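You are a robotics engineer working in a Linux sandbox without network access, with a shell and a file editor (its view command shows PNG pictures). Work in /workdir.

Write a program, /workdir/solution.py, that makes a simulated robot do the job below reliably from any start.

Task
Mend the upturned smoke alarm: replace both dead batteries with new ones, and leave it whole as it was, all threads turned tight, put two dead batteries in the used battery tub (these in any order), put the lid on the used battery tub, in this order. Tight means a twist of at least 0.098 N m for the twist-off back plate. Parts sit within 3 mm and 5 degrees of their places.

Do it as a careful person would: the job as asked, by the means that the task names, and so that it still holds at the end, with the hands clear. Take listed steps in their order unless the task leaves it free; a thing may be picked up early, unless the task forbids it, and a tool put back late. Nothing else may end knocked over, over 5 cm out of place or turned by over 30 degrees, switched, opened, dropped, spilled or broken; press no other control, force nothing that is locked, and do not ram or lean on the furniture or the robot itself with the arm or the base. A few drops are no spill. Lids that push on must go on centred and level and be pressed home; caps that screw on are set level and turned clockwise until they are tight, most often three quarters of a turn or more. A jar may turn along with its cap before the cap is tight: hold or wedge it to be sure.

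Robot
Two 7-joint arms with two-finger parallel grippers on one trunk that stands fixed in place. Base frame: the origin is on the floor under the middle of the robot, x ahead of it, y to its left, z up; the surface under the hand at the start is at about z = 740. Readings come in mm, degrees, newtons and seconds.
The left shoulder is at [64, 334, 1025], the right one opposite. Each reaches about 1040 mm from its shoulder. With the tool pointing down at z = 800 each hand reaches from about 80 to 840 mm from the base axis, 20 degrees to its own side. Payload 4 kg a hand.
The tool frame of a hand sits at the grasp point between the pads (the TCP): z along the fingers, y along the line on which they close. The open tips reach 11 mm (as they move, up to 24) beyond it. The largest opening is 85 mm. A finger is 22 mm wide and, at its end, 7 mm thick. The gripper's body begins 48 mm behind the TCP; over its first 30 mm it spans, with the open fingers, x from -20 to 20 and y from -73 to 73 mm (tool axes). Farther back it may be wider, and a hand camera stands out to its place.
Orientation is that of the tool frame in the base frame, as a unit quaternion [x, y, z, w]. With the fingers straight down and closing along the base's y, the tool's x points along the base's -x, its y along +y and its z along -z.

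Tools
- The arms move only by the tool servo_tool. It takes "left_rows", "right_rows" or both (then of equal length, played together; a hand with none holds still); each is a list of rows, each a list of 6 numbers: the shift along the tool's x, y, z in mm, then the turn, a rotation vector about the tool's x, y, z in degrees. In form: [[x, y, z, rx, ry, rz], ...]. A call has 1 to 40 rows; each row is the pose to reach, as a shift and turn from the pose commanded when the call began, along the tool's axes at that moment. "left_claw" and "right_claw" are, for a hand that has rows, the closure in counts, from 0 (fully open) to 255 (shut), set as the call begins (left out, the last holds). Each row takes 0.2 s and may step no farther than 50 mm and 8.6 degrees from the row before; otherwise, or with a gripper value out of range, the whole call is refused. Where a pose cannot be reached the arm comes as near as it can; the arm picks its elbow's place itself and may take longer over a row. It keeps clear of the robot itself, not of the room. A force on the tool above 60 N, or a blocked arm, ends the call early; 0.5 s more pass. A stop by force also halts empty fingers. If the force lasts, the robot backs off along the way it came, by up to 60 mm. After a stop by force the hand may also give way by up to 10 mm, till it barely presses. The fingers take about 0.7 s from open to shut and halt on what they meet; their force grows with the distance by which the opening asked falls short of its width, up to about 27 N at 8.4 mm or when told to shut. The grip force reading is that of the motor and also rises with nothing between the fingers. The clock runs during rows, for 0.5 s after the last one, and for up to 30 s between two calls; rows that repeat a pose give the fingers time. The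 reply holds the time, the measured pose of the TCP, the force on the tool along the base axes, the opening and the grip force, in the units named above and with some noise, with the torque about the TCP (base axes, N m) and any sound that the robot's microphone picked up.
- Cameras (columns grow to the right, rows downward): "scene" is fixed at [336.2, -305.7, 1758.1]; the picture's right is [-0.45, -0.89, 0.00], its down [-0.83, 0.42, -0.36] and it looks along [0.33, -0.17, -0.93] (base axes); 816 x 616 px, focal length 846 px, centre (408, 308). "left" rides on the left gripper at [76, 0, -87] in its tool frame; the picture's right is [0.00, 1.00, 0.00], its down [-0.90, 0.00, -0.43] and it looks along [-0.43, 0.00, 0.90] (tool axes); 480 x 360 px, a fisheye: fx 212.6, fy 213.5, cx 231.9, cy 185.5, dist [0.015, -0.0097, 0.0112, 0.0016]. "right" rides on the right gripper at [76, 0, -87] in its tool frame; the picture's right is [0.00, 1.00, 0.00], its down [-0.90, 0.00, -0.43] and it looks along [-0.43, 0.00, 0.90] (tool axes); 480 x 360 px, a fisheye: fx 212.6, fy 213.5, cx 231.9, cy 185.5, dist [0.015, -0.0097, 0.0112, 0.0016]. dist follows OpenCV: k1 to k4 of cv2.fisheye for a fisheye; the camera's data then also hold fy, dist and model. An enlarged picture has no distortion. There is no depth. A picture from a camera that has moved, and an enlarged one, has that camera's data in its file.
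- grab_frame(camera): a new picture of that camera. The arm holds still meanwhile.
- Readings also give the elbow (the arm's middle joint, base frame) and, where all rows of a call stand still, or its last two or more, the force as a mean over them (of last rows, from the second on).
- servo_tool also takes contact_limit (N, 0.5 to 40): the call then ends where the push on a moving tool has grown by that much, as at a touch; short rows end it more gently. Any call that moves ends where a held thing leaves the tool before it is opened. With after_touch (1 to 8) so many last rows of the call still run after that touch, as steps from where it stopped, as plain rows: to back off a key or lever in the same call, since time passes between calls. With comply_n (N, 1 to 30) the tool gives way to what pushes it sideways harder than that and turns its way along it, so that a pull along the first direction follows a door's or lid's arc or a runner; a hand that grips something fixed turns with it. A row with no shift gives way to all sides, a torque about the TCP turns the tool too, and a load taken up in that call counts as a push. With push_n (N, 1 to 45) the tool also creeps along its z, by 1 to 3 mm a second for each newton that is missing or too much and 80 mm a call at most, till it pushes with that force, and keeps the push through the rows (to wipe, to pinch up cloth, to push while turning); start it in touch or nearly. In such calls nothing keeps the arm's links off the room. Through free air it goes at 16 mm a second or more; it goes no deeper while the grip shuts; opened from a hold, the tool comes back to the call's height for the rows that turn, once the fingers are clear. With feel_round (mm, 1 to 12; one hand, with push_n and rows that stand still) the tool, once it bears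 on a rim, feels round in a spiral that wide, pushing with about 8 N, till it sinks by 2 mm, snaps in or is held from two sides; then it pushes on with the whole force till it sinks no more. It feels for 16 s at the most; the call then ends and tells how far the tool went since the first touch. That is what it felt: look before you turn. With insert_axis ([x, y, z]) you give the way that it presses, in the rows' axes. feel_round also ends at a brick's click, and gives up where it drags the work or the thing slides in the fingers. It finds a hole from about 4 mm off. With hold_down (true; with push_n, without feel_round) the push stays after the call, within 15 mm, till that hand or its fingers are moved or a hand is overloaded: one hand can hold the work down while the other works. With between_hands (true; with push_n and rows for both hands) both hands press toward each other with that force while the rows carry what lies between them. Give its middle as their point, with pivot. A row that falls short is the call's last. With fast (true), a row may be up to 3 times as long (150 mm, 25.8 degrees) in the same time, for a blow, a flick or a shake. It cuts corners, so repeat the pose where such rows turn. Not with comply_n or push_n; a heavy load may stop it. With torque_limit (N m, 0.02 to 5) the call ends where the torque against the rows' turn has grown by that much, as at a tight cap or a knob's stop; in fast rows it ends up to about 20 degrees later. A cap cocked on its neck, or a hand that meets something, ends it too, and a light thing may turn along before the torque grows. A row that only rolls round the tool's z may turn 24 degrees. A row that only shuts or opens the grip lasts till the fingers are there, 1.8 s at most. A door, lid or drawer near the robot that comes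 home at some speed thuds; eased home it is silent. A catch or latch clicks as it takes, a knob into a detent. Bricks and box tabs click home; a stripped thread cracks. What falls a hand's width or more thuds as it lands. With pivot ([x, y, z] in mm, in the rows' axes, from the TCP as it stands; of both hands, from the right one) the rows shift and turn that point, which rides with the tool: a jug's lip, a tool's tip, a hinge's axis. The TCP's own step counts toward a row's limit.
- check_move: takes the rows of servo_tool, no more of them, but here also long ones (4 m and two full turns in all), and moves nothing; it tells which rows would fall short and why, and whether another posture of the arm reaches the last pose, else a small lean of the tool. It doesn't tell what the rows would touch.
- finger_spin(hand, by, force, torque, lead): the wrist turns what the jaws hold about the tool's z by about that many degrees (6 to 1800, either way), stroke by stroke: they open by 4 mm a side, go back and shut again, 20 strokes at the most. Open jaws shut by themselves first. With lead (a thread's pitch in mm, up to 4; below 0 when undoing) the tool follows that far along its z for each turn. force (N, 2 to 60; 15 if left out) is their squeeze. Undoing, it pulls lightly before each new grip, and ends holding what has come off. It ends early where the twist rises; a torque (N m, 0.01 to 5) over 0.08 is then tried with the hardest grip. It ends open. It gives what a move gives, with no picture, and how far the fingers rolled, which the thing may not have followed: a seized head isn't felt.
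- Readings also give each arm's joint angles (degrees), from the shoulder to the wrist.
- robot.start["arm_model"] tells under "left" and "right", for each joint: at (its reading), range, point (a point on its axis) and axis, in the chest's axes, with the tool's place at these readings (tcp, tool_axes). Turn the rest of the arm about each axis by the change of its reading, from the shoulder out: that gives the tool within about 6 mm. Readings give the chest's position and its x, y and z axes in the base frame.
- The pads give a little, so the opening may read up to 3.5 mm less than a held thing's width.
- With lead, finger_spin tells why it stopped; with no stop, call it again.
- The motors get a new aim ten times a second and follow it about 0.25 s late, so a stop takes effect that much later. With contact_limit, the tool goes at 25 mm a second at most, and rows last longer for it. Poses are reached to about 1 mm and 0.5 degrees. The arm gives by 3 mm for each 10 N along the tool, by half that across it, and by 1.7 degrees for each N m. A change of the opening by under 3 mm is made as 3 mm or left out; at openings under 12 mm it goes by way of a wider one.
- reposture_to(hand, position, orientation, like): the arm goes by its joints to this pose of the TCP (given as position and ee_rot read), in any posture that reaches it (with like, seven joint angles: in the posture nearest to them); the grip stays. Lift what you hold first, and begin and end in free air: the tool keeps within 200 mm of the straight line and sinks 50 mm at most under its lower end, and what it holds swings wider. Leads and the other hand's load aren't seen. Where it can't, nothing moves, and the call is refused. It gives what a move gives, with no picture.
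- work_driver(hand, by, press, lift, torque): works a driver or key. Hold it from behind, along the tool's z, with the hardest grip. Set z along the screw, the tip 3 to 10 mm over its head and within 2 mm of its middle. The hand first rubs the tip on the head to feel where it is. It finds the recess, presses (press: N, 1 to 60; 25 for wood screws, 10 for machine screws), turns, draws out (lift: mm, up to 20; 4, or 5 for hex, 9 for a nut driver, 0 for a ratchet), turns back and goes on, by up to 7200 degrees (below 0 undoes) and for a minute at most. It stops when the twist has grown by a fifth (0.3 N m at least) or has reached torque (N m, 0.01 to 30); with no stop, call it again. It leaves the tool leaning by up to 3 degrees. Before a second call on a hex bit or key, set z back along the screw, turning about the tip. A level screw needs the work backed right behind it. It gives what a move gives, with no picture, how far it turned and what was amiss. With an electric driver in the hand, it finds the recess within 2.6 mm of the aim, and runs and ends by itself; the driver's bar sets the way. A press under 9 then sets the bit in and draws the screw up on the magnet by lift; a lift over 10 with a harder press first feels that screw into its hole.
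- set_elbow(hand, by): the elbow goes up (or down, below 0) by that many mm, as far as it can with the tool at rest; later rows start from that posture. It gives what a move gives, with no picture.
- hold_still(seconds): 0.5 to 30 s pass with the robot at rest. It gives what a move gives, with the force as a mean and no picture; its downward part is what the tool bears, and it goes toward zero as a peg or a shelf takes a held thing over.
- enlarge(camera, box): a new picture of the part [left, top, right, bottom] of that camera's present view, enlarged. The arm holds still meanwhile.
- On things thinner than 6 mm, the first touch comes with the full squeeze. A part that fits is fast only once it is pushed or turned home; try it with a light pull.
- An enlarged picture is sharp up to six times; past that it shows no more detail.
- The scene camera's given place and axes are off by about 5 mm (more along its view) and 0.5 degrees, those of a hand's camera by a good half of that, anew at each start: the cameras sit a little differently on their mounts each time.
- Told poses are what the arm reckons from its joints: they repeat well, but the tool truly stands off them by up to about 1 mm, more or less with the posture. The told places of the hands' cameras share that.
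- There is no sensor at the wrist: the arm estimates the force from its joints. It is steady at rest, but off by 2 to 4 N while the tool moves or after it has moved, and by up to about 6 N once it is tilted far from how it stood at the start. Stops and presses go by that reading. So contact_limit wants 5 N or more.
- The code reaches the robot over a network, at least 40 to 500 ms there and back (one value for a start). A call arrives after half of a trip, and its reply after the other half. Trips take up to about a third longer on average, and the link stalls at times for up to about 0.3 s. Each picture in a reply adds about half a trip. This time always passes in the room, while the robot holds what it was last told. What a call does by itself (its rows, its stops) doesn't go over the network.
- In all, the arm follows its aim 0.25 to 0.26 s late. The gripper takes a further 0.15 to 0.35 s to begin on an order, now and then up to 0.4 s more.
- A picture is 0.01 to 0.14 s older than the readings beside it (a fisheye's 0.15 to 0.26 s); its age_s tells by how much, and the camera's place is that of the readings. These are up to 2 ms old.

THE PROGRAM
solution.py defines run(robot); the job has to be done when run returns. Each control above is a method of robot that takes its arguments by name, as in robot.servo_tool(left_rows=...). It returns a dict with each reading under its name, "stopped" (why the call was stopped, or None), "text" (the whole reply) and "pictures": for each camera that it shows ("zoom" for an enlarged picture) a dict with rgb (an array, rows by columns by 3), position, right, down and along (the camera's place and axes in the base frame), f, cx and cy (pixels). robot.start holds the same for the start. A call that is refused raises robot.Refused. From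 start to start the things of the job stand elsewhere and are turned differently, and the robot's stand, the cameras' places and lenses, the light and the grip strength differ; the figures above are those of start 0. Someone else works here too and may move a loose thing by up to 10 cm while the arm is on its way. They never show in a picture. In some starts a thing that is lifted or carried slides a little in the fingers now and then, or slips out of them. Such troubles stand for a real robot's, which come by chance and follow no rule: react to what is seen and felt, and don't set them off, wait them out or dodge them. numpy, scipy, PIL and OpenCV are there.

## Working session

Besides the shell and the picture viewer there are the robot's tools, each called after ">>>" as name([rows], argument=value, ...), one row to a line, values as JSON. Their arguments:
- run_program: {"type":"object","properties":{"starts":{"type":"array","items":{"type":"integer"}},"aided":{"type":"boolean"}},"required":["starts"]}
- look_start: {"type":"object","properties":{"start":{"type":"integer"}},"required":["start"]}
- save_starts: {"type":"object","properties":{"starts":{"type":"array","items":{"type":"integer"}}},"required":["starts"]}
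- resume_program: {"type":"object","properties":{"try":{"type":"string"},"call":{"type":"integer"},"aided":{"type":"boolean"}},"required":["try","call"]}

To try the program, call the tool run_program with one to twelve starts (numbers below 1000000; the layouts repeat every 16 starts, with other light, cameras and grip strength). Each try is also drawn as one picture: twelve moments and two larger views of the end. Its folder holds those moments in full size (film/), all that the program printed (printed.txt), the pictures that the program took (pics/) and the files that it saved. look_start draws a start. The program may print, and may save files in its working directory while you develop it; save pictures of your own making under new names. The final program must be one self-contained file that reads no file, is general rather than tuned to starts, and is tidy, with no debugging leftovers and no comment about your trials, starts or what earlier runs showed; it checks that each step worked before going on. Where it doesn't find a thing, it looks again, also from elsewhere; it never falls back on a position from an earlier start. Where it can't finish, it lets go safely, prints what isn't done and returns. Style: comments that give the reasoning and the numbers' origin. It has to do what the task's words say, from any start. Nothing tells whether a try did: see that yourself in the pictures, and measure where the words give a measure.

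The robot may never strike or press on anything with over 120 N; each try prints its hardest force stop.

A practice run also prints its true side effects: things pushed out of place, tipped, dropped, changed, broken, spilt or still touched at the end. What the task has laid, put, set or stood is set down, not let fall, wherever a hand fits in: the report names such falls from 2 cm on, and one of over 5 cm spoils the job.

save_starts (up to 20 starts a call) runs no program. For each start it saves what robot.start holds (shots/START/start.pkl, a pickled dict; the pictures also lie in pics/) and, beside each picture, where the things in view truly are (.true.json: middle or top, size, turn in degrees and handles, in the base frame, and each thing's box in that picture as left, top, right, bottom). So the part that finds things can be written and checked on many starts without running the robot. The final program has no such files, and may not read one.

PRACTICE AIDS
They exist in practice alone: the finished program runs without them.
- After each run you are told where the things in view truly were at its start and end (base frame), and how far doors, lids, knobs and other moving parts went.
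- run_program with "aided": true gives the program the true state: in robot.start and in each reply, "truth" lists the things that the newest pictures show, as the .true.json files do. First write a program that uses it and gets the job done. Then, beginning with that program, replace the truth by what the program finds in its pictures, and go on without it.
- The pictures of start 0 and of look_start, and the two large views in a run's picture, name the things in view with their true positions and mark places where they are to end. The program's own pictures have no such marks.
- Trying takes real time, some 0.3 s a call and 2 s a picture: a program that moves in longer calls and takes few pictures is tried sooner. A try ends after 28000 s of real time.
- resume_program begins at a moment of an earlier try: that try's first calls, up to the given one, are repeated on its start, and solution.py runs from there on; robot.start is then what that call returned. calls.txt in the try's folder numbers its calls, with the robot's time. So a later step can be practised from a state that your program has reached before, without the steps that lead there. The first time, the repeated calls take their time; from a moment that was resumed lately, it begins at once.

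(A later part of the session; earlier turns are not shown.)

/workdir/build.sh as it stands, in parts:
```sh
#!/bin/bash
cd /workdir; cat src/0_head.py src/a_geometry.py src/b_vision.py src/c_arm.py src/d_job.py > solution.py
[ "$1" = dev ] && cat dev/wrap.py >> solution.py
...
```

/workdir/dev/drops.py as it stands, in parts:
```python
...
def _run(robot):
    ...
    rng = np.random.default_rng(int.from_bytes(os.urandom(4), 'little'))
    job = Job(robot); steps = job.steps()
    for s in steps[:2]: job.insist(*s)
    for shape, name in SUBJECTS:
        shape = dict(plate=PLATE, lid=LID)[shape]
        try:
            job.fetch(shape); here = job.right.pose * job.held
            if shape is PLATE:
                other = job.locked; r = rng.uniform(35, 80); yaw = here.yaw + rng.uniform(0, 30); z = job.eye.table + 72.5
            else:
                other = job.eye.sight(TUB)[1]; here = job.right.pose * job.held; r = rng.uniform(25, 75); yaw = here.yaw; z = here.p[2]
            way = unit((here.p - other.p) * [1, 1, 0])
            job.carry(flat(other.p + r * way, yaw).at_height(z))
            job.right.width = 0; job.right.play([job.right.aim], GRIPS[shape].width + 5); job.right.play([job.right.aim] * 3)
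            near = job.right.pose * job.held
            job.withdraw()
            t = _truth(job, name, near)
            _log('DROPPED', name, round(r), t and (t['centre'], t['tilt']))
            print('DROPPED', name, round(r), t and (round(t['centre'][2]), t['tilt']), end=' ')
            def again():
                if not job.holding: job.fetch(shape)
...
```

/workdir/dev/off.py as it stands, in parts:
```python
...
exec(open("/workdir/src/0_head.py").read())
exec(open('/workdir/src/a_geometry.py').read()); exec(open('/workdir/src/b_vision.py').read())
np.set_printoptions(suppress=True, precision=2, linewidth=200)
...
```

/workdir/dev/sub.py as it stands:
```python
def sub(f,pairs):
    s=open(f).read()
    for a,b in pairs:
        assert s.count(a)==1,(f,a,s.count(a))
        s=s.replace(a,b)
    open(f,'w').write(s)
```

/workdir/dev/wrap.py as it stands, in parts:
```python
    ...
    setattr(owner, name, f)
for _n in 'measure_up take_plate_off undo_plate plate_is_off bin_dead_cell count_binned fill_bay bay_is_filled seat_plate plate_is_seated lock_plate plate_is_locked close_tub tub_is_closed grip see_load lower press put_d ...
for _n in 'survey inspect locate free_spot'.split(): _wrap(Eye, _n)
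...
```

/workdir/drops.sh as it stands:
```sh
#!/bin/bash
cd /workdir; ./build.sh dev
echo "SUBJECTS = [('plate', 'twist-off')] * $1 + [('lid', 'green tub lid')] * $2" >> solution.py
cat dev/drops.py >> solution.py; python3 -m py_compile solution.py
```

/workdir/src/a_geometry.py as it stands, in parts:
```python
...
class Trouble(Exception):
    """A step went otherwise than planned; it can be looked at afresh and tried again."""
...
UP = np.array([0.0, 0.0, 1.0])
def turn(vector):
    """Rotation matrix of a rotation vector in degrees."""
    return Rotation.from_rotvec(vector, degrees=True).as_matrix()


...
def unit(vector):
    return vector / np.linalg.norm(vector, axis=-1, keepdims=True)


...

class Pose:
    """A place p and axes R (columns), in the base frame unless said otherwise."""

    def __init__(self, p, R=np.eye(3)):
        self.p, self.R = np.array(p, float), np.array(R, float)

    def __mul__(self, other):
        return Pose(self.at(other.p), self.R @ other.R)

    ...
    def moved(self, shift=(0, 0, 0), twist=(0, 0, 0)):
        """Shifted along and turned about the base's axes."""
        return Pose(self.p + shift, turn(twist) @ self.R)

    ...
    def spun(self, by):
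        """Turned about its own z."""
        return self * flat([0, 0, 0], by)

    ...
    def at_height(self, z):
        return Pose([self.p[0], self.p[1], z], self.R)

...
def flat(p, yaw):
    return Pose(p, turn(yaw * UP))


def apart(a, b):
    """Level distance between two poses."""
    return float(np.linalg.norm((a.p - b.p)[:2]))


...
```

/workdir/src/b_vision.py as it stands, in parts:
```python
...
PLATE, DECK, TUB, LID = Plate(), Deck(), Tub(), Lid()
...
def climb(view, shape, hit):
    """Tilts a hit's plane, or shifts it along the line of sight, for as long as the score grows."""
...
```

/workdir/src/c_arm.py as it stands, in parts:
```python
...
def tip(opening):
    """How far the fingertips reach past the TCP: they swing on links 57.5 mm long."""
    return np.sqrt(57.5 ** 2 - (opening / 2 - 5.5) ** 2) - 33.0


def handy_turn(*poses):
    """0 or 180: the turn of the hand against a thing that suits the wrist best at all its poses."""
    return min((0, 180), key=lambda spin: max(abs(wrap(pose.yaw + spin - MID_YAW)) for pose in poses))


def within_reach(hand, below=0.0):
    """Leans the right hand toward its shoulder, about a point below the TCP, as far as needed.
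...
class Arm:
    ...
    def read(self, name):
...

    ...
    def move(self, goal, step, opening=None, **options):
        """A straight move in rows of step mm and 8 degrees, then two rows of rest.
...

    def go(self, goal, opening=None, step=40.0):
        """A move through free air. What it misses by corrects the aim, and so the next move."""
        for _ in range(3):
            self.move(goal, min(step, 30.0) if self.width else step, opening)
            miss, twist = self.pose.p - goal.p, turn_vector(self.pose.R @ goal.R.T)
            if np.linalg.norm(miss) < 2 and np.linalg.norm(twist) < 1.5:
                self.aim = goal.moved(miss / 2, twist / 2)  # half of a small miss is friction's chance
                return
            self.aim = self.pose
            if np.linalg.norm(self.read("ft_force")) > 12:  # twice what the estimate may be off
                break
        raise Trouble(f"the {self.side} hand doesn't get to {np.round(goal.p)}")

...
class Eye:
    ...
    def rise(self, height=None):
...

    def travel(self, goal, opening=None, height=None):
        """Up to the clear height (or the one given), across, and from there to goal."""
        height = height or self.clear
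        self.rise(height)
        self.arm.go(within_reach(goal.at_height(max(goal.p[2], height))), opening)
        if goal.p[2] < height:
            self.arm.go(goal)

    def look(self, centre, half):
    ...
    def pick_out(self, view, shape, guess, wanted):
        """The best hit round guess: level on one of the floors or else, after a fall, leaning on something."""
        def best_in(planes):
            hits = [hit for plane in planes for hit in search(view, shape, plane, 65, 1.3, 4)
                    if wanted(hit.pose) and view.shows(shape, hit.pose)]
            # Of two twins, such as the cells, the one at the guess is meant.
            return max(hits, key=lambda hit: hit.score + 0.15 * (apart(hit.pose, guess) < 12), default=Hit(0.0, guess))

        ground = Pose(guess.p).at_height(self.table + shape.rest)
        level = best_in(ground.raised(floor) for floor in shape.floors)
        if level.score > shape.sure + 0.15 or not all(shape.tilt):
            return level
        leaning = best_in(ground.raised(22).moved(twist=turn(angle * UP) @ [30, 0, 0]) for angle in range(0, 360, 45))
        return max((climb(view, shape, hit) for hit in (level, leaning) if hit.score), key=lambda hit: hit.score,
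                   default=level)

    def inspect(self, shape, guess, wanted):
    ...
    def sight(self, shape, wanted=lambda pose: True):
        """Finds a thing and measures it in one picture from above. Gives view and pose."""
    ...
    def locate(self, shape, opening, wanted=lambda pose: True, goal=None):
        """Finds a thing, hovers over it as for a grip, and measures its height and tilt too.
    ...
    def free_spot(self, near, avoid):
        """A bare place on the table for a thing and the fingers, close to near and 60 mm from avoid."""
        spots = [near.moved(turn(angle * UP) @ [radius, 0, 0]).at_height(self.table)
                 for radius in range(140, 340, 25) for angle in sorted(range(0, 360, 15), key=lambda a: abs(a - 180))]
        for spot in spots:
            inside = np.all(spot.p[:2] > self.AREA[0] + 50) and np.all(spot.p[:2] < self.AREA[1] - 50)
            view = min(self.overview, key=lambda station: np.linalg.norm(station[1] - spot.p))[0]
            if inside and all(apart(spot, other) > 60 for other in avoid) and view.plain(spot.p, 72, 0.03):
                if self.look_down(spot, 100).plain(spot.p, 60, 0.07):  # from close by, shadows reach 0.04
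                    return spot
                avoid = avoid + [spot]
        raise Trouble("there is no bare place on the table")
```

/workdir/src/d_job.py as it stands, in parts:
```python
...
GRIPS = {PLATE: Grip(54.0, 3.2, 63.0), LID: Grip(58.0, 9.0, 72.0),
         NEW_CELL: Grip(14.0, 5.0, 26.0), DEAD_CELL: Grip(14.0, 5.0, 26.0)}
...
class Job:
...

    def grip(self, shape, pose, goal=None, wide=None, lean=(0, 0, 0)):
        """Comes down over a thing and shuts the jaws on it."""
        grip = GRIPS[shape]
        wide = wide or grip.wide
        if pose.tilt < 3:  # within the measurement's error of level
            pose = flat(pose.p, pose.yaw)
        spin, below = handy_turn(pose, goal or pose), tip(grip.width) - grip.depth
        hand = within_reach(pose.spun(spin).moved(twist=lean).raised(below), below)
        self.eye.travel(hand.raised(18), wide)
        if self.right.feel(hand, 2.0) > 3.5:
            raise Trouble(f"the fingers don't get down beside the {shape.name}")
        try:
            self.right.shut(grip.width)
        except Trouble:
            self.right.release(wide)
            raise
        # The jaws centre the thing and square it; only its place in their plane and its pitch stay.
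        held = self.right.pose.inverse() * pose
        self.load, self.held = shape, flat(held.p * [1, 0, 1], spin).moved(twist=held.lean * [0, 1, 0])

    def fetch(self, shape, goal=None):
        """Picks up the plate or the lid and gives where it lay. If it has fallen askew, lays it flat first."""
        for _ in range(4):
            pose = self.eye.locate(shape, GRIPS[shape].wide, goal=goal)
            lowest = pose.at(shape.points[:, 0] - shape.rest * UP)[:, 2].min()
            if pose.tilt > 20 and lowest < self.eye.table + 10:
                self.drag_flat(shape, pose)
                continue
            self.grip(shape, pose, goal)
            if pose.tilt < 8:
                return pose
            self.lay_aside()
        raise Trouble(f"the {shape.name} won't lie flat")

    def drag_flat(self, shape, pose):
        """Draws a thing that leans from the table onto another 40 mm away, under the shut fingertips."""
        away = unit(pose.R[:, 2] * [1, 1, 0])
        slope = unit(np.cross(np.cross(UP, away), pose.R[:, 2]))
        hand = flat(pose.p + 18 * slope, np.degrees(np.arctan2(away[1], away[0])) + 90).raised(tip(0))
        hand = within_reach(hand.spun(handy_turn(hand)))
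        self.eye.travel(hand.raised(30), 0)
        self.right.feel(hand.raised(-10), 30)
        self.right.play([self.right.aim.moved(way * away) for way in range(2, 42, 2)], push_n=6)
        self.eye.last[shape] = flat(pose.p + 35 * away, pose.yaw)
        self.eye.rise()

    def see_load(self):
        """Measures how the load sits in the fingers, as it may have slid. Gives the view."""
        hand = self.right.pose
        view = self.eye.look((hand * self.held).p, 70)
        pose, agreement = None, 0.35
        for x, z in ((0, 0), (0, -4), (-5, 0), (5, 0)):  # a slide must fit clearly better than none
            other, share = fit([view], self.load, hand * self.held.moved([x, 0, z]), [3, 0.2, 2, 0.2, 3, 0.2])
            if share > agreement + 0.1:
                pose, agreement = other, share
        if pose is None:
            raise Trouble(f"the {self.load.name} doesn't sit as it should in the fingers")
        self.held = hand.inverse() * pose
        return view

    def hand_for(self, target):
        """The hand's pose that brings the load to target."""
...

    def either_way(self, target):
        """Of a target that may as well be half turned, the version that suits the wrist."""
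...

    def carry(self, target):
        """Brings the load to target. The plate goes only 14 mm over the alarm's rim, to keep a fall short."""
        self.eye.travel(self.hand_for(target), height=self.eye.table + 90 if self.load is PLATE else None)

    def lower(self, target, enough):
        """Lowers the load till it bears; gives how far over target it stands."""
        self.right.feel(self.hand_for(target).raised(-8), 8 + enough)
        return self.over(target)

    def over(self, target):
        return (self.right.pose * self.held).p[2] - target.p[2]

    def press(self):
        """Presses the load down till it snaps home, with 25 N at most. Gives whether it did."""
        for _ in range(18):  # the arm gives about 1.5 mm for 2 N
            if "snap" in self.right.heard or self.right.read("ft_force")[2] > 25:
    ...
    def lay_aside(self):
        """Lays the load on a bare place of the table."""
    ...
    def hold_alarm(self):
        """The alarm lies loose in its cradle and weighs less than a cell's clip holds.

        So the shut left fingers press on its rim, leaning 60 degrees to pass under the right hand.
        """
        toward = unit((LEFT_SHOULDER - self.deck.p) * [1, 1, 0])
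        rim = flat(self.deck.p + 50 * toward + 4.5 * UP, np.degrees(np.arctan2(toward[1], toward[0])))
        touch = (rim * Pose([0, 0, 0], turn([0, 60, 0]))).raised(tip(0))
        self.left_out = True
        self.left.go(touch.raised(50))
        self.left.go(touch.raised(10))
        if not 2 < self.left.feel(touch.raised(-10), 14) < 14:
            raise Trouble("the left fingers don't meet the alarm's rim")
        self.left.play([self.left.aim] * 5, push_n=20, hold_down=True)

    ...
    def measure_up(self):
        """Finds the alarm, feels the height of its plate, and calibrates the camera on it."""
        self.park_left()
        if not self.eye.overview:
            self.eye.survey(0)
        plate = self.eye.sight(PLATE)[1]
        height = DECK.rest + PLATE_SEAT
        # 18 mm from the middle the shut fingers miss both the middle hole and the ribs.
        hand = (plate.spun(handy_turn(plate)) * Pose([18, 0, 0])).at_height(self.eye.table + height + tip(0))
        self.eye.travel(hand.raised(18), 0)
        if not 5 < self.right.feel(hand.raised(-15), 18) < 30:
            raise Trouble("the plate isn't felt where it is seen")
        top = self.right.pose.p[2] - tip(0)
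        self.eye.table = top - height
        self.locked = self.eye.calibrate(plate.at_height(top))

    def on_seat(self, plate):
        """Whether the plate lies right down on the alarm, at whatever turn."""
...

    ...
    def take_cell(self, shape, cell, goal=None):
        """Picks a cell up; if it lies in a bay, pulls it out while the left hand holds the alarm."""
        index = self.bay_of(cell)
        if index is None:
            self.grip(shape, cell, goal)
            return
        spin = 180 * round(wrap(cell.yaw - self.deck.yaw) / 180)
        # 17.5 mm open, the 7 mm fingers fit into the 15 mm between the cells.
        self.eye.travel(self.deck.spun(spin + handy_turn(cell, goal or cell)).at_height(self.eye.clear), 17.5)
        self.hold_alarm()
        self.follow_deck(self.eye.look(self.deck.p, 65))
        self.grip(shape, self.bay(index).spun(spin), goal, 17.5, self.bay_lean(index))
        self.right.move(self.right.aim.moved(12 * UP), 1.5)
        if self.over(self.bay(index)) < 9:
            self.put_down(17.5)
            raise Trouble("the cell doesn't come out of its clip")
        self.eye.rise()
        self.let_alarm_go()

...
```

>>> run_program(starts=[66,67,68,69], aided=true)

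```text
start 66: the program ran to its end; ended at 1567 s after 655 calls; force stops 0; side effects: none; picture: runs/028_start66/film.png
truly, at the start (base frame, mm): fresh battery middle [640.0, -591.0, 751.0], turned -106.0 degrees; fresh battery middle [686.0, -605.0, 751.0], turned 74.0 degrees; twist-off back plate middle [750.0, -470.0, 795.0], turned -90.0 degrees; dead battery middle [764.0, -471.0, 783.0], turned -90.0 degrees; used battery tub top [622.0, -467.0, 744.0], turned 0.0 degrees; used battery tub middle [622.0, -467.0, 758.0], turned 0.0 degrees; white terminal plug middle [646.0, -39.0, 756.0], turned -90.0 degrees; blue terminal plug middle [646.0, 13.0, 756.0], turned -90.0 degrees; orange terminal plug middle [646.0, -91.0, 756.0], turned -90.0 degrees; yellow terminal plug middle [646.0, -143.0, 756.0], turned -90.0 degrees; grey relay middle [704.0, -39.0, 758.0], turned -90.0 degrees; grey relay middle [704.0, 13.0, 758.0], turned -90.0 degrees; red fuse carrier middle [704.0, -91.0, 756.0], turned -90.0 degrees; red fuse carrier middle [704.0, -143.0, 756.0], turned -90.0 degrees; dark parts holder middle [745.0, -65.0, 748.0], turned -90.0 degrees
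truly, at the end (base frame, mm): fresh battery middle [640.0, -591.0, 751.0], turned -106.0 degrees; fresh battery middle [686.0, -605.0, 751.0], turned 74.0 degrees; twist-off back plate middle [680.0, -349.0, 744.0], turned -90.0 degrees; dead battery middle [736.0, -472.0, 783.0], turned -89.0 degrees; dead battery middle [765.0, -471.0, 783.0], turned -89.0 degrees; used battery tub top [628.0, -466.0, 744.0], turned 0.0 degrees; used battery tub middle [628.0, -466.0, 758.0], turned 0.0 degrees; green tub lid middle [561.0, -466.0, 764.0], turned 0.0 degrees; small clear tray middle [663.0, -598.0, 746.0], turned -106.0 degrees; upturned smoke alarm middle [751.0, -471.0, 771.0], turned -89.0 degrees; yellow terminal plug middle [646.0, -143.0, 756.0], turned -90.0 degrees; blue terminal plug middle [646.0, 13.0, 756.0], turned -90.0 degrees; white terminal plug middle [646.0, -39.0, 756.0], turned -90.0 degrees; red fuse carrier middle [704.0, -143.0, 756.0], turned -90.0 degrees; orange terminal plug middle [646.0, -91.0, 756.0], turned -90.0 degrees; grey relay middle [704.0, 13.0, 758.0], turned -90.0 degrees
DROPPED twist-off 50 (744, 0) -> True 23 (744, 0)
DROPPED twist-off 38 (799, 2) -> True 21 (744, 0)
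DROPPED twist-off 71 (764, 26) -> True 34 (744, 0)
DROPPED twist-off 38 (799, 2) -> True 21 (744, 0)
DROPPED twist-off 62 (771, 38) While trying to recover: the back plate won't lie flat
While trying to recover: the pictures of the back plate don't agree
-> True 98 (744, 0)
DROPPED green tub lid 44 (766, 25) While trying to recover: the lid won't lie flat
While trying to recover: the lid won't lie flat
While trying to recover: the lid won't lie flat
While trying to recover: the lid won't lie flat
While trying to recover: the lid won't lie flat
While trying to recover: the lid won't lie flat
While trying to recover: the lid won't lie flat
-> False 310 (764, 23)

start 67: the program ran to its end; ended at 1317 s after 549 calls; force stops 0; side effects: none; picture: runs/028_start67/film.png
truly, at the start (base frame, mm): fresh battery middle [628.0, -616.0, 751.0], turned -76.0 degrees; fresh battery middle [674.0, -604.0, 751.0], turned 104.0 degrees; twist-off back plate middle [650.0, -420.0, 795.0], turned -90.0 degrees; dead battery middle [636.0, -421.0, 783.0], turned -90.0 degrees; dead battery middle [665.0, -421.0, 783.0], turned -90.0 degrees; used battery tub top [518.0, -431.0, 744.0], turned -148.0 degrees; used battery tub middle [518.0, -431.0, 758.0], turned -148.0 degrees; yellow terminal plug middle [546.0, -93.0, 756.0], turned -90.0 degrees; orange terminal plug middle [546.0, -41.0, 756.0], turned -90.0 degrees; red fuse carrier middle [604.0, -93.0, 756.0], turned -90.0 degrees; red fuse carrier middle [604.0, -41.0, 756.0], turned -90.0 degrees; white terminal plug middle [546.0, 11.0, 756.0], turned -90.0 degrees; grey relay middle [604.0, 11.0, 758.0], turned -90.0 degrees; wing nut middle [662.0, -93.0, 755.0], turned -90.0 degrees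; brass thumb nut middle [662.0, -41.0, 753.0], turned -90.0 degrees; blue terminal plug middle [546.0, 63.0, 756.0], turned -90.0 degrees
truly, at the end (base frame, mm): fresh battery middle [628.0, -616.0, 751.0], turned -76.0 degrees; fresh battery middle [674.0, -604.0, 751.0], turned 104.0 degrees; twist-off back plate middle [609.0, -376.0, 783.0], turned -85.0 degrees; dead battery middle [636.0, -421.0, 783.0], turned -89.0 degrees; dead battery middle [665.0, -420.0, 783.0], turned -89.0 degrees; used battery tub top [518.0, -431.0, 744.0], turned -148.0 degrees; used battery tub middle [518.0, -431.0, 758.0], turned -148.0 degrees; upturned smoke alarm middle [650.0, -420.0, 771.0], turned -89.0 degrees; green tub lid middle [657.0, -249.0, 745.0], turned -66.0 degrees; battery leaflet middle [881.0, -382.0, 873.0], turned -93.0 degrees; red fuse carrier middle [604.0, -93.0, 756.0], turned -90.0 degrees; wing nut middle [662.0, -93.0, 755.0], turned -90.0 degrees; yellow terminal plug middle [546.0, -93.0, 756.0], turned -90.0 degrees; small clear tray middle [651.0, -610.0, 746.0], turned -76.0 degrees; blue terminal plug middle [546.0, 63.0, 756.0], turned -90.0 degrees; display unit middle [733.0, -67.0, 757.0], turned -90.0 degrees
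DROPPED twist-off 42 (798, 5) -> True 21 (744, 0)
DROPPED twist-off 54 (783, 66) While trying to recover: the back plate is nowhere to be seen
While trying to recover: the back plate is nowhere to be seen
While trying to recover: the back plate is nowhere to be seen
While trying to recover: the back plate is nowhere to be seen
While trying to recover: the back plate is nowhere to be seen
While trying to recover: the back plate is nowhere to be seen
While trying to recover: the back plate is nowhere to be seen
-> False 442 (783, 66)

start 68: the program ran to its end; ended at 324 s after 208 calls; force stops 2, the hardest at 60 N; side effects: none; picture: runs/028_start68/film.png
truly, at the start (base frame, mm): fresh battery middle [674.0, -583.0, 751.0], turned -88.0 degrees; fresh battery middle [722.0, -581.0, 751.0], turned 92.0 degrees; twist-off back plate middle [650.0, -420.0, 795.0], turned -90.0 degrees; dead battery middle [665.0, -421.0, 783.0], turned -90.0 degrees; used battery tub top [554.0, -219.0, 744.0], turned 0.0 degrees; used battery tub middle [554.0, -219.0, 758.0], turned 0.0 degrees; orange terminal plug middle [546.0, -41.0, 756.0], turned -90.0 degrees; white terminal plug middle [546.0, 11.0, 756.0], turned -90.0 degrees; yellow terminal plug middle [546.0, -93.0, 756.0], turned -90.0 degrees; blue terminal plug middle [546.0, 63.0, 756.0], turned -90.0 degrees; upturned smoke alarm middle [650.0, -420.0, 771.0], turned -90.0 degrees; grey relay middle [604.0, 11.0, 758.0], turned -90.0 degrees; red fuse carrier middle [604.0, -41.0, 756.0], turned -90.0 degrees; grey relay middle [604.0, 63.0, 758.0], turned -90.0 degrees; red fuse carrier middle [604.0, -93.0, 756.0], turned -90.0 degrees; dark parts holder middle [645.0, -15.0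, 748.0], turned -90.0 degrees
truly, at the end (base frame, mm): fresh battery middle [674.0, -583.0, 751.0], turned -88.0 degrees; fresh battery middle [722.0, -581.0, 751.0], turned 92.0 degrees; twist-off back plate middle [554.0, -419.0, 744.0], turned -95.0 degrees; dead battery middle [636.0, -421.0, 783.0], turned -90.0 degrees; dead battery middle [665.0, -420.0, 783.0], turned -90.0 degrees; used battery tub top [554.0, -219.0, 744.0], turned 0.0 degrees; used battery tub middle [554.0, -219.0, 758.0], turned 0.0 degrees; upturned smoke alarm middle [651.0, -420.0, 771.0], turned -90.0 degrees; green tub lid middle [727.0, -290.0, 745.0], turned -99.0 degrees; small clear tray middle [698.0, -582.0, 746.0], turned -88.0 degrees; blue terminal plug middle [546.0, 63.0, 756.0], turned -90.0 degrees; white terminal plug middle [546.0, 11.0, 756.0], turned -90.0 degrees; orange terminal plug middle [546.0, -41.0, 756.0], turned -90.0 degrees; battery leaflet middle [902.0, -364.0, 873.0], turned -93.0 degrees; grey relay middle [604.0, 63.0, 758.0], turned -90.0 degrees; yellow terminal plug middle [546.0, -93.0, 756.0], turned -90.0 degrees
DROPPED twist-off 42 (798, 0) -> True 21 (744, 0)
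DROPPED twist-off 56 (744, 180) -> True 23 None
DROPPED twist-off 77 (744, 180) While trying to recover: the right hand doesn't get to [ 554. -419.  783.]
While trying to recover: stopped in row 4 (right hand): the force on the tool passed its limit at 60 N (the readings are from after the stop); the commanded pose is now the measured one
While trying to recover: the right hand doesn't get to [ 554. -419.  783.]
While trying to recover: the right hand doesn't get to [ 554. -419.  783.]
While trying to recover: the right hand doesn't get to [ 554. -419.  783.]
While trying to recover: the right hand doesn't get to [ 554. -419.  783.]
While trying to recover: stopped in row 4 (right hand): the force on the tool passed its limit at 60 N (the readings are from after the stop); the commanded pose is now the measured one
-> False 62 (744, 180)

start 69: the program ran to its end; ended at 325 s after 208 calls; force stops 0; side effects: none; picture: runs/028_start69/film.png
truly, at the start (base frame, mm): fresh battery middle [634.0, -647.0, 751.0], turned -52.0 degrees; fresh battery middle [672.0, -617.0, 751.0], turned 128.0 degrees; twist-off back plate middle [650.0, -420.0, 795.0], turned -90.0 degrees; dead battery middle [636.0, -421.0, 783.0], turned -90.0 degrees; dead battery middle [665.0, -421.0, 783.0], turned -90.0 degrees; used battery tub top [408.0, -268.0, 744.0], turned -151.0 degrees; used battery tub middle [408.0, -268.0, 758.0], turned -151.0 degrees; orange terminal plug middle [546.0, -41.0, 756.0], turned -90.0 degrees; yellow terminal plug middle [546.0, -93.0, 756.0], turned -90.0 degrees; white terminal plug middle [546.0, 11.0, 756.0], turned -90.0 degrees; red fuse carrier middle [604.0, -41.0, 756.0], turned -90.0 degrees; red fuse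 carrier middle [604.0, -93.0, 756.0], turned -90.0 degrees; grey relay middle [604.0, 11.0, 758.0], turned -90.0 degrees; blue terminal plug middle [546.0, 63.0, 756.0], turned -90.0 degrees; grey relay middle [604.0, 63.0, 758.0], turned -90.0 degrees; brass thumb nut middle [662.0, -41.0, 753.0], turned -90.0 degrees
truly, at the end (base frame, mm): fresh battery middle [634.0, -647.0, 751.0], turned -52.0 degrees; fresh battery middle [672.0, -617.0, 751.0], turned 128.0 degrees; twist-off back plate middle [567.0, -415.0, 748.0], turned -89.0 degrees; dead battery middle [644.0, -417.0, 787.0], turned -86.0 degrees; dead battery middle [673.0, -415.0, 791.0], turned -86.0 degrees; used battery tub top [408.0, -268.0, 744.0], turned -151.0 degrees; used battery tub middle [408.0, -268.0, 758.0], turned -151.0 degrees; upturned smoke alarm middle [660.0, -414.0, 777.0], turned -86.0 degrees; green tub lid middle [601.0, -220.0, 745.0], turned -61.0 degrees; small clear tray middle [653.0, -632.0, 746.0], turned -52.0 degrees; blue terminal plug middle [546.0, 63.0, 756.0], turned -90.0 degrees; white terminal plug middle [546.0, 11.0, 756.0], turned -90.0 degrees; battery leaflet middle [904.0, -417.0, 873.0], turned -94.0 degrees; orange terminal plug middle [546.0, -41.0, 756.0], turned -90.0 degrees; grey relay middle [604.0, 63.0, 758.0], turned -90.0 degrees; yellow terminal plug middle [546.0, -93.0, 756.0], turned -90.0 degrees
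DROPPED twist-off 37 (798, 0) -> True 21 (744, 0)
DROPPED twist-off 42 (798, 0) -> True 21 (744, 0)
DROPPED twist-off 69 (748, 9) While trying to recover: the fingers don't get down beside the back plate
While trying to recover: the right hand doesn't get to [ 561. -415.  783.]
While trying to recover: the right hand doesn't get to [ 561. -415.  784.]
While trying to recover: the right hand doesn't get to [ 561. -415.  783.]
While trying to recover: the right hand doesn't get to [ 561. -415.  783.]
While trying to recover: the right hand doesn't get to [ 561. -415.  783.]
While trying to recover: the right hand doesn't get to [ 561. -415.  783.]
-> False 64 (748, 9)
```

```bash
cd /workdir && grep -n "DROPPED\|<  locate\|drag_flat\|push_n\|<  feel\|fit .* 2 " runs/028_start66/log.txt | awk '/DROPPED/{n++} n>=3' | cut -c1-175 | grep -v "<  locate\|> drag" | head -50; for s in 66 67 68 69; do grep -A8 DROPPED runs/028_start$s/log.txt | grep "DROPPED\|view" | awk '/DROPPED/{printf "\n%s %s %s: ",$2,$3,$NF} /view/{printf "%s ",$NF}'; done
```

```text
266:DROPPED twist-off 71 ([705.0, -386.0, 764.0], 26)
278:    fit back plate 2 [ 704.9 -385.   763.9] y-90.5 l[-22.6 -12. ] q0.93  TRUE d=[-0.1  1.  -0.1] dy=2.5 tilt 26
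285:<  feel 12.16
286:      #153 t271 r [ 678.9 -334.8  765.8] y-152.1 F [0.9 0.1 0.9] Tz 0.02 op 0.0 {'push_n': 6}  
298:    fit back plate 2 [ 691.9 -388.2  748.8] y-105.2 l[-3.6 -3.7] q0.97  TRUE d=[-0.1  0.8  0.8] dy=-0.2 tilt 6
305:<  feel -0.26
320:<  feel 9.75
339:    fit back plate 2 [ 680.2 -348.1  744.9] y-90.4 l[0.2 0.1] q0.95  TRUE d=[ 0.2 -0.1  0.9] dy=-0.4 tilt 0
346:<  feel -0.04
359:DROPPED twist-off 38 ([731.0, -437.0, 799.0], 2)
369:    fit back plate 2 [ 731.  -436.3  799.4] y-85.7 l[ 0.5 -1.8] q0.90  TRUE d=[0.  0.7 0.4] dy=-0.7 tilt 2
376:<  feel -0.64
391:<  feel 8.85
410:    fit back plate 2 [ 679.8 -348.2  745.2] y-90.6 l[0.1 0.2] q0.97  TRUE d=[-0.2  0.8  1.2] dy=-0.6 tilt 0
417:<  feel 0.16
430:DROPPED twist-off 62 ([706.0, -397.0, 771.0], 38)
442:    fit back plate 2 [ 705.8 -396.4  772.2] y-75.8 l[-30.7 -21.7] q0.66  TRUE d=[-0.2  0.6  1.2] dy=4.2 tilt 38
449:<  feel 12.27
450:      #240 t427 r [ 677.2 -355.2  764.1] y-144.9 F [ 2.3 -3.6  5.8] Tz -0.06 op 0.0 {'push_n': 6}  
463:    fit back plate 2 [ 705.4 -394.5  770.8] y-75.1 l[-30.1 -20.3] q0.97  TRUE d=[-0.6  0.5  0.8] dy=3.9 tilt 36
470:<  feel 12.39
471:      #252 t462 r [ 677.3 -352.6  764. ] y-146.0 F [ 2.2 -2.8  5.8] Tz 0.02 op 0.0 {'push_n': 6}  
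484:    fit back plate 2 [ 703.2 -391.1  765.6] y-75.6 l[-23.5 -14.1] q0.88  TRUE d=[0.2 0.9 0.6] dy=1.4 tilt 27
491:<  feel 11.65
492:      #264 t495 r [ 675.8 -344.6  764.2] y-149.1 F [ 1.1 -2.5  5.5] Tz 0.06 op 0.0 {'push_n': 6}  
505:    fit back plate 2 [ 700.5 -388.9  764.3] y-77.4 l[-22.7 -12.8] q0.85  TRUE d=[-0.5  1.1  0.3] dy=1.6 tilt 26
512:<  feel 11.57
513:      #276 t529 r [ 674.9 -341.7  764.1] y-150.6 F [ 1.8 -4.5  6. ] Tz 0.04 op 0.0 {'push_n': 6}  
529:    fit back plate 2 [ 699.9 -388.2  763.5] y-77.3 l[-23.9 -12.7] q0.58  TRUE d=[-0.1  0.8 -0.5] dy=1.7 tilt 26
536:<  feel 12.95
537:      #288 t559 r [ 674.5 -339.8  764.2] y-152.1 F [ 0.4 -3.5  3.8] Tz 0.01 op 0.0 {'push_n': 6}  
550:    fit back plate 2 [ 699.  -385.8  770.5] y-78.4 l[  2.4 -22.3] q0.34  TRUE d=[-0.   0.2  7.5] dy=-0.4 tilt 25
563:    fit back plate 2 [ 698.9 -385.2  763.8] y-77.0 l[-21.6 -12.4] q0.96  TRUE d=[-0.1  0.8  0.8] dy=1.0 tilt 25
570:<  feel 11.29
571:      #304 t600 r [ 670.9 -336.   765.6] y-150.2 F [-0.5 -1.6  3.1] Tz -0.07 op 0.0 {'push_n': 6}  
583:    fit back plate 2 [ 696.2 -382.   749. ] y-79.6 l[-4.4 -2.4] q0.93  TRUE d=[ 0.2 -0.   1. ] dy=-0.6 tilt 5
590:<  feel -0.05
605:<  feel 8.37
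624:    fit lid 2 [ 767.7 -263.8  751.4] y106.7 l[-0.4  0. ] q0.83  TRUE d=[-0.3  0.2  6.4] dy=179.7 tilt 0
631:<  feel 0.09
647:DROPPED green tub lid 44 ([561.0, -467.0, 766.0], 25)
659:    fit lid 2 [ 558.2 -467.   770.4] y-0.1 l[ -0.6 -25.2] q0.86  TRUE d=[-2.8 -0.   4.4] dy=-0.1 tilt 25
666:<  feel 11.55
667:      #354 t710 r [ 501.7 -465.9  769.6] y88.9 F [-0.5 -2.7  0.2] Tz 0.03 op 0.0 {'push_n': 6}  
679:    fit lid 2 [ 554.7 -466.8  768.9] y-0.1 l[ -0.2 -23.3] q0.82  TRUE d=[-2.3  0.2  4.9] dy=-0.1 tilt 24
686:<  feel 11.60
687:      #365 t748 r [ 498.8 -465.8  768.8] y89.6 F [ 1.2 -0.8  0.7] Tz 0.0 op 0.0 {'push_n': 6}  
699:    fit lid 2 [ 553.  -466.7  768.4] y-0.0 l[ -0.2 -22.6] q0.82  TRUE d=[-2.   0.3  4.4] dy=-0.0 tilt 23
706:<  feel 11.45
707:      #376 t780 r [ 496.4 -466.2  769.2] y89.4 F [ 0.6 -2.3 -1.4] Tz -0.03 op 0.0 {'push_n': 6}  

twist-off 50 0): 22 23 
twist-off 38 2): 30 
twist-off 71 26): 37 38 
twist-off 38 2): 48 
twist-off 62 38): 55 56 
green tub 25): 84 85 
twist-off 42 5): 22 
twist-off 54 66): 29 30 
twist-off 42 0): 22 
twist-off 56 180): 29 30 
twist-off 77 180): 37 38 
twist-off 37 0): 22 
twist-off 42 0): 29 
twist-off 69 9): 36 37 
```

```bash
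cd /workdir && cat > /tmp/e.py <<'E'
exec(open('dev/sub.py').read())
s=open('src/d_job.py').read()
a=s.index('    def fetch(self'); b=s.index('    def see_load(self)')
s=s[:a]+'''    def fetch(self, shape, goal=None):
        """Picks up the plate or the lid and gives where it lay. If it has fallen askew, lays it flat first."""
        for _ in range(4):
            pose = self.eye.locate(shape, GRIPS[shape].wide, goal=goal)
            try:
                if abs(pose.R[2, 1]) > 0.45:  # from 27 degrees on, the lower finger finds no room
                    raise Trouble(f"the {shape.name} leans on its side")
                self.grip(shape, pose, goal)
            except Trouble:
                if self.on_seat(pose):
                    raise
                self.nudge(shape, pose)
                continue
            if pose.tilt < 8:
                return pose
            self.eye.rise(self.eye.clear + 20)  # its low end hangs that much deeper
            self.lay_aside()
        raise Trouble(f"the {shape.name} can't be got hold of")

    def nudge(self, shape, pose):
        """Pushes a thing that the fingers can't get round some 45 mm along its length, away from the alarm."""
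        way = unit(pose.R[:, 0] * [1, 1, 0])
        way *= np.copysign(1, way @ (pose.p - self.locked.p))
        hand = flat(pose.p - (shape.radius + 15) * way, bearing(way) + 90)
        hand = hand.spun(handy_turn(hand)).at_height(max(pose.p[2] - 15, self.eye.table + 2) + tip(0))
        self.eye.travel(within_reach(hand), 0)
        self.right.move(within_reach(hand.moved(55 * way)), 5.0, contact_limit=12)
        self.eye.last[shape] = flat(pose.p + 45 * way, pose.yaw)

'''+s[b:]
open('src/d_job.py','w').write(s)
sub('src/a_geometry.py',[('''class Pose:''','''def bearing(vector):
    return float(np.degrees(np.arctan2(vector[1], vector[0])))


class Pose:''')])
sub('src/d_job.py',[
('''        """Brings the load to target. The plate goes only 14 mm over the alarm's rim, to keep a fall short."""
        self.eye.travel(self.hand_for(target), height=self.eye.table + 90 if self.load is PLATE else None)
''','''        """Brings the load to target.

        The plate crosses the alarm's rim end on and only 14 mm over it: should it fall there,
        it stays face up, with room for the fingers at its sides.
        """
        here, height = self.right.aim * self.held, None
        if self.load is PLATE:
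            height = self.eye.table + 90
            if apart(here, target) > 40:
                for place in (here, target):
                    hand = self.hand_for(self.either_way(flat(place.p, bearing(target.p - here.p))))
                    self.eye.travel(hand.at_height(height), height=height)
        self.eye.travel(self.hand_for(target), height=height)
'''),
("np.degrees(np.arctan2(toward[1], toward[0]))","bearing(toward)"),
('''        plate = self.eye.sight(PLATE)[1]
        height =''','''        plate = self.eye.sight(PLATE)[1]
        plate = flat(plate.p, plate.yaw)
        height ='''),
('''        if index is None:
            self.grip(shape, cell, goal)
            return
''','''        if index is None:
            try:
                self.grip(shape, cell, goal)
            except Trouble:  # if it has rolled, the tray's pegs may stand in the jaws' way
                self.grip(shape, cell, goal, higher=3.0)
            return
'''),
("def grip(self, shape, pose, goal=None, wide=None, lean=(0, 0, 0)):","def grip(self, shape, pose, goal=None, wide=None, lean=(0, 0, 0), higher=0.0):"),
("tip(grip.width) - grip.depth\n","tip(grip.width) - grip.depth + higher\n"),
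])
sub('src/c_arm.py',[
('''    def go(self, goal, opening=None, step=40.0):
        """A move through free air. What it misses by corrects the aim, and so the next move."""
        for _ in range(3):
            self.move(goal, min(step, 30.0) if self.width else step, opening)
''','''    def go(self, goal, opening=None, step=40.0, **options):
        """A move through free air. What it misses by corrects the aim, and so the next move."""
        for _ in range(3):
            self.move(goal, min(step, 30.0) if self.width else step, opening, **options)
'''),
('''        """Up to the clear height (or the one given), across, and from there to goal."""''','''        """Up to the clear height (or the one given), across, and warily down to goal."""'''),
('''            self.arm.go(goal)
''','''            self.arm.go(goal, step=5.0, contact_limit=10)
'''),
('''        return max((climb(view, shape, hit) for hit in (level, leaning) if hit.score), key=lambda hit: hit.score,
                   default=level)
''','''        climbed = [climb(view, shape, hit) for hit in (level, leaning) if hit.score > shape.sure - 0.2]
        return max([level] + [hit for hit in climbed if hit.score > level.score + 0.05], key=lambda hit: hit.score)
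'''),
('''        spots = [near.moved(turn(angle * UP) @ [radius, 0, 0]).at_height(self.table)
''','''        spots = [flat(near.p, angle).at_height(self.table) * Pose([radius, 0, 0])
'''),
])
E
python3 /tmp/e.py; sed -i "s/fetch drag_flat'/fetch nudge carry'/" dev/wrap.py
python3 - <<'E'
s=open('/workdir/dev/drops.py').read()
s=s.replace("r = rng.uniform(35, 80); yaw = here.yaw + rng.uniform(0, 30)","r = rng.uniform(42, 105); yaw = here.yaw")
s=s.replace("r = rng.uniform(25, 75)","r = rng.uniform(25, 80)")
s=s.replace("""            job.carry(flat(""","""            if shape is LID and rng.random() < 0.4:
                way = turn(rng.uniform(-90, 90) * UP) @ way; print('side', end=' ')
            job.carry(flat(""")
open('/workdir/dev/drops.py','w').write(s)
E
./drops.sh 4 3
```

```text
1301 solution.py
```

>>> run_program(starts=[70,71,72,73], aided=true)

```text
start 70: the program ran to its end; ended at 1195 s after 610 calls; force stops 0; side effects: none; picture: runs/029_start70/film.png
truly, at the start (base frame, mm): fresh battery middle [736.0, -563.0, 751.0], turned -85.0 degrees; fresh battery middle [784.0, -559.0, 751.0], turned 95.0 degrees; twist-off back plate middle [700.0, -420.0, 795.0], turned -90.0 degrees; dead battery middle [714.0, -421.0, 783.0], turned -90.0 degrees; used battery tub top [618.0, -231.0, 744.0], turned 24.0 degrees; used battery tub middle [618.0, -231.0, 758.0], turned 24.0 degrees; orange terminal plug middle [596.0, -41.0, 756.0], turned -90.0 degrees; yellow terminal plug middle [596.0, -93.0, 756.0], turned -90.0 degrees; white terminal plug middle [596.0, 11.0, 756.0], turned -90.0 degrees; red fuse carrier middle [654.0, -41.0, 756.0], turned -90.0 degrees; blue terminal plug middle [596.0, 63.0, 756.0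], turned -90.0 degrees; grey relay middle [654.0, 11.0, 758.0], turned -90.0 degrees; red fuse carrier middle [654.0, -93.0, 756.0], turned -90.0 degrees; grey relay middle [654.0, 63.0, 758.0], turned -90.0 degrees; brass thumb nut middle [712.0, -41.0, 753.0], turned -90.0 degrees; dark parts holder middle [695.0, -15.0, 748.0], turned -90.0 degrees
truly, at the end (base frame, mm): fresh battery middle [736.0, -563.0, 751.0], turned -85.0 degrees; fresh battery middle [784.0, -559.0, 751.0], turned 95.0 degrees; twist-off back plate middle [639.0, -422.0, 782.0], turned -8.0 degrees; dead battery middle [686.0, -421.0, 783.0], turned -89.0 degrees; dead battery middle [715.0, -421.0, 783.0], turned -89.0 degrees; used battery tub top [618.0, -231.0, 744.0], turned 24.0 degrees; used battery tub middle [618.0, -231.0, 758.0], turned 24.0 degrees; upturned smoke alarm middle [700.0, -420.0, 771.0], turned -89.0 degrees; green tub lid middle [759.0, -300.0, 745.0], turned -109.0 degrees; small clear tray middle [760.0, -561.0, 746.0], turned -85.0 degrees; blue terminal plug middle [596.0, 63.0, 756.0], turned -90.0 degrees; yellow terminal plug middle [596.0, -93.0, 756.0], turned -90.0 degrees; battery leaflet middle [952.0, -385.0, 873.0], turned -83.0 degrees; red fuse carrier middle [654.0, -93.0, 756.0], turned -90.0 degrees; white terminal plug middle [596.0, 11.0, 756.0], turned -90.0 degrees; wing nut middle [712.0, -93.0, 755.0], turned -90.0 degrees
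DROPPED twist-off 45 (798, 0) -> True 23 (744, 0)
DROPPED twist-off 88 (744, 0) While trying to recover: it slipped out of the fingers
-> True 34 (744, 0)
DROPPED twist-off 71 (764, 26) While trying to recover: it slipped out of the fingers
-> True 60 (744, 0)
DROPPED twist-off 58 (782, 62) While trying to recover: the back plate is nowhere to be seen
While trying to recover: the back plate is nowhere to be seen
While trying to recover: the back plate is nowhere to be seen
While trying to recover: the back plate is nowhere to be seen
While trying to recover: the back plate is nowhere to be seen
While trying to recover: the back plate is nowhere to be seen
While trying to recover: the back plate is nowhere to be seen
-> False 364 (782, 62)

start 71: the program ran to its end; ended at 1230 s after 525 calls; force stops 0; side effects: none; picture: runs/029_start71/film.png
truly, at the start (base frame, mm): fresh battery middle [659.0, -625.0, 751.0], turned -92.0 degrees; fresh battery middle [707.0, -627.0, 751.0], turned 88.0 degrees; twist-off back plate middle [650.0, -420.0, 795.0], turned -90.0 degrees; used battery tub top [547.0, -574.0, 744.0], turned 89.0 degrees; used battery tub middle [547.0, -574.0, 758.0], turned 89.0 degrees; orange terminal plug middle [546.0, -41.0, 756.0], turned -90.0 degrees; white terminal plug middle [546.0, 11.0, 756.0], turned -90.0 degrees; yellow terminal plug middle [546.0, -93.0, 756.0], turned -90.0 degrees; blue terminal plug middle [546.0, 63.0, 756.0], turned -90.0 degrees; red fuse carrier middle [604.0, -41.0, 756.0], turned -90.0 degrees; grey relay middle [604.0, 11.0, 758.0], turned -90.0 degrees; red fuse carrier middle [604.0, -93.0, 756.0], turned -90.0 degrees; grey relay middle [604.0, 63.0, 758.0], turned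 -90.0 degrees; small clear tray middle [683.0, -626.0, 746.0], turned -92.0 degrees; upturned smoke alarm middle [650.0, -420.0, 771.0], turned -90.0 degrees; dark parts holder middle [645.0, -15.0, 748.0], turned -90.0 degrees
truly, at the end (base frame, mm): fresh battery middle [659.0, -625.0, 751.0], turned -92.0 degrees; fresh battery middle [707.0, -627.0, 751.0], turned 88.0 degrees; twist-off back plate middle [591.0, -419.0, 783.0], turned 5.0 degrees; dead battery middle [635.0, -421.0, 783.0], turned -89.0 degrees; dead battery middle [664.0, -421.0, 783.0], turned -89.0 degrees; used battery tub top [547.0, -574.0, 744.0], turned 89.0 degrees; used battery tub middle [547.0, -574.0, 758.0], turned 89.0 degrees; upturned smoke alarm middle [650.0, -420.0, 771.0], turned -89.0 degrees; green tub lid middle [708.0, -287.0, 745.0], turned -82.0 degrees; small clear tray middle [683.0, -626.0, 746.0], turned -92.0 degrees; blue terminal plug middle [546.0, 63.0, 756.0], turned -90.0 degrees; white terminal plug middle [546.0, 11.0, 756.0], turned -90.0 degrees; battery leaflet middle [882.0, -454.0, 873.0], turned -93.0 degrees; orange terminal plug middle [546.0, -41.0, 756.0], turned -90.0 degrees; grey relay middle [604.0, 63.0, 758.0], turned -90.0 degrees; yellow terminal plug middle [546.0, -93.0, 756.0], turned -90.0 degrees
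DROPPED twist-off 45 (798, 0) -> True 23 (744, 0)
DROPPED twist-off 94 (744, 0) -> True 23 (744, 0)
DROPPED twist-off 55 (783, 66) While trying to recover: the back plate is nowhere to be seen
While trying to recover: the back plate is nowhere to be seen
While trying to recover: the back plate is nowhere to be seen
While trying to recover: the back plate is nowhere to be seen
While trying to recover: the back plate is nowhere to be seen
While trying to recover: the back plate is nowhere to be seen
While trying to recover: the back plate is nowhere to be seen
-> False 368 (783, 66)

start 72: the program ran to its end; ended at 514 s after 282 calls; force stops 0; side effects: none; picture: runs/029_start72/film.png
truly, at the start (base frame, mm): fresh battery middle [528.0, -602.0, 751.0], turned -100.0 degrees; fresh battery middle [575.0, -610.0, 751.0], turned 80.0 degrees; twist-off back plate middle [650.0, -420.0, 795.0], turned -90.0 degrees; dead battery middle [665.0, -421.0, 783.0], turned -90.0 degrees; used battery tub top [538.0, -234.0, 744.0], turned 165.0 degrees; used battery tub middle [538.0, -234.0, 758.0], turned 165.0 degrees; yellow terminal plug middle [546.0, -93.0, 756.0], turned -90.0 degrees; orange terminal plug middle [546.0, -41.0, 756.0], turned -90.0 degrees; white terminal plug middle [546.0, 11.0, 756.0], turned -90.0 degrees; red fuse carrier middle [604.0, -93.0, 756.0], turned -90.0 degrees; red fuse carrier middle [604.0, -41.0, 756.0], turned -90.0 degrees; blue terminal plug middle [546.0, 63.0, 756.0], turned -90.0 degrees; grey relay middle [604.0, 11.0, 758.0], turned -90.0 degrees; grey relay middle [604.0, 63.0, 758.0], turned -90.0 degrees; wing nut middle [662.0, -93.0, 755.0], turned -90.0 degrees; brass thumb nut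 middle [662.0, -41.0, 753.0], turned -90.0 degrees
truly, at the end (base frame, mm): fresh battery middle [528.0, -602.0, 751.0], turned -100.0 degrees; fresh battery middle [575.0, -610.0, 751.0], turned 80.0 degrees; twist-off back plate middle [569.0, -420.0, 769.0], turned 178.0 degrees; dead battery middle [636.0, -421.0, 783.0], turned -89.0 degrees; dead battery middle [665.0, -421.0, 783.0], turned -89.0 degrees; used battery tub top [538.0, -234.0, 744.0], turned 165.0 degrees; used battery tub middle [538.0, -234.0, 758.0], turned 165.0 degrees; upturned smoke alarm middle [651.0, -420.0, 771.0], turned -89.0 degrees; small clear tray middle [551.0, -606.0, 746.0], turned -100.0 degrees; green tub lid middle [668.0, -246.0, 745.0], turned -70.0 degrees; battery leaflet middle [864.0, -412.0, 873.0], turned -91.0 degrees; blue terminal plug middle [546.0, 63.0, 756.0], turned -90.0 degrees; white terminal plug middle [546.0, 11.0, 756.0], turned -90.0 degrees; orange terminal plug middle [546.0, -41.0, 756.0], turned -90.0 degrees; grey relay middle [604.0, 63.0, 758.0], turned -90.0 degrees; yellow terminal plug middle [546.0, -93.0, 756.0], turned -90.0 degrees
DROPPED twist-off 81 (763, 26) -> True 46 (744, 0)
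DROPPED twist-off 70 (763, 25) While trying to recover: the pictures of the back plate don't agree
-> True 50 (744, 0)
DROPPED twist-off 60 (744, 180) -> True 25 (744, 180)
DROPPED twist-off 63 (769, 142) While trying to recover: the pictures of the back plate don't agree
While trying to recover: the pictures of the back plate don't agree
While trying to recover: the pictures of the back plate don't agree
While trying to recover: the pictures of the back plate don't agree
While trying to recover: the pictures of the back plate don't agree
While trying to recover: the pictures of the back plate don't agree
While trying to recover: the pictures of the back plate don't agree
-> False 32 (769, 142)

start 73: the program ran to its end; ended at 386 s after 231 calls; force stops 0; side effects: none; picture: runs/029_start73/film.png
truly, at the start (base frame, mm): fresh battery middle [601.0, -551.0, 751.0], turned -121.0 degrees; fresh battery middle [642.0, -576.0, 751.0], turned 59.0 degrees; twist-off back plate middle [650.0, -420.0, 795.0], turned -90.0 degrees; dead battery middle [665.0, -421.0, 783.0], turned -90.0 degrees; used battery tub top [587.0, -230.0, 744.0], turned -167.0 degrees; used battery tub middle [587.0, -230.0, 758.0], turned -167.0 degrees; upturned smoke alarm middle [650.0, -420.0, 771.0], turned -90.0 degrees; small clear tray middle [622.0, -564.0, 746.0], turned -121.0 degrees; orange terminal plug middle [546.0, -41.0, 756.0], turned -90.0 degrees; white terminal plug middle [546.0, 11.0, 756.0], turned -90.0 degrees; yellow terminal plug middle [546.0, -93.0, 756.0], turned -90.0 degrees; blue terminal plug middle [546.0, 63.0, 756.0], turned -90.0 degrees; red fuse carrier middle [604.0, -41.0, 756.0], turned -90.0 degrees; grey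 relay middle [604.0, 11.0, 758.0], turned -90.0 degrees; red fuse carrier middle [604.0, -93.0, 756.0], turned -90.0 degrees; grey relay middle [604.0, 63.0, 758.0], turned -90.0 degrees
truly, at the end (base frame, mm): fresh battery middle [601.0, -551.0, 751.0], turned -121.0 degrees; fresh battery middle [642.0, -576.0, 751.0], turned 59.0 degrees; twist-off back plate middle [565.0, -421.0, 771.0], turned -1.0 degrees; dead battery middle [635.0, -421.0, 783.0], turned -89.0 degrees; dead battery middle [664.0, -420.0, 783.0], turned -89.0 degrees; used battery tub top [587.0, -230.0, 744.0], turned -167.0 degrees; used battery tub middle [587.0, -230.0, 758.0], turned -167.0 degrees; upturned smoke alarm middle [650.0, -420.0, 771.0], turned -89.0 degrees; small clear tray middle [622.0, -564.0, 746.0], turned -121.0 degrees; green tub lid middle [720.0, -275.0, 745.0], turned -66.0 degrees; blue terminal plug middle [546.0, 63.0, 756.0], turned -90.0 degrees; battery leaflet middle [894.0, -368.0, 873.0], turned -86.0 degrees; white terminal plug middle [546.0, 11.0, 756.0], turned -90.0 degrees; orange terminal plug middle [546.0, -41.0, 756.0], turned -90.0 degrees; grey relay middle [604.0, 63.0, 758.0], turned -90.0 degrees; yellow terminal plug middle [546.0, -93.0, 756.0], turned -90.0 degrees
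DROPPED twist-off 99 (748, 5) -> True 23 (744, 0)
DROPPED twist-off 96 (744, 0) -> True 25 (744, 0)
DROPPED twist-off 82 (748, 5) -> True 25 (744, 0)
DROPPED twist-off 77 (771, 37) While trying to recover: the pictures of the back plate don't agree
While trying to recover: the pictures of the back plate don't agree
While trying to recover: the pictures of the back plate don't agree
While trying to recover: the pictures of the back plate don't agree
While trying to recover: the pictures of the back plate don't agree
While trying to recover: the pictures of the back plate don't agree
While trying to recover: the pictures of the back plate don't agree
-> False 30 (771, 37)
```

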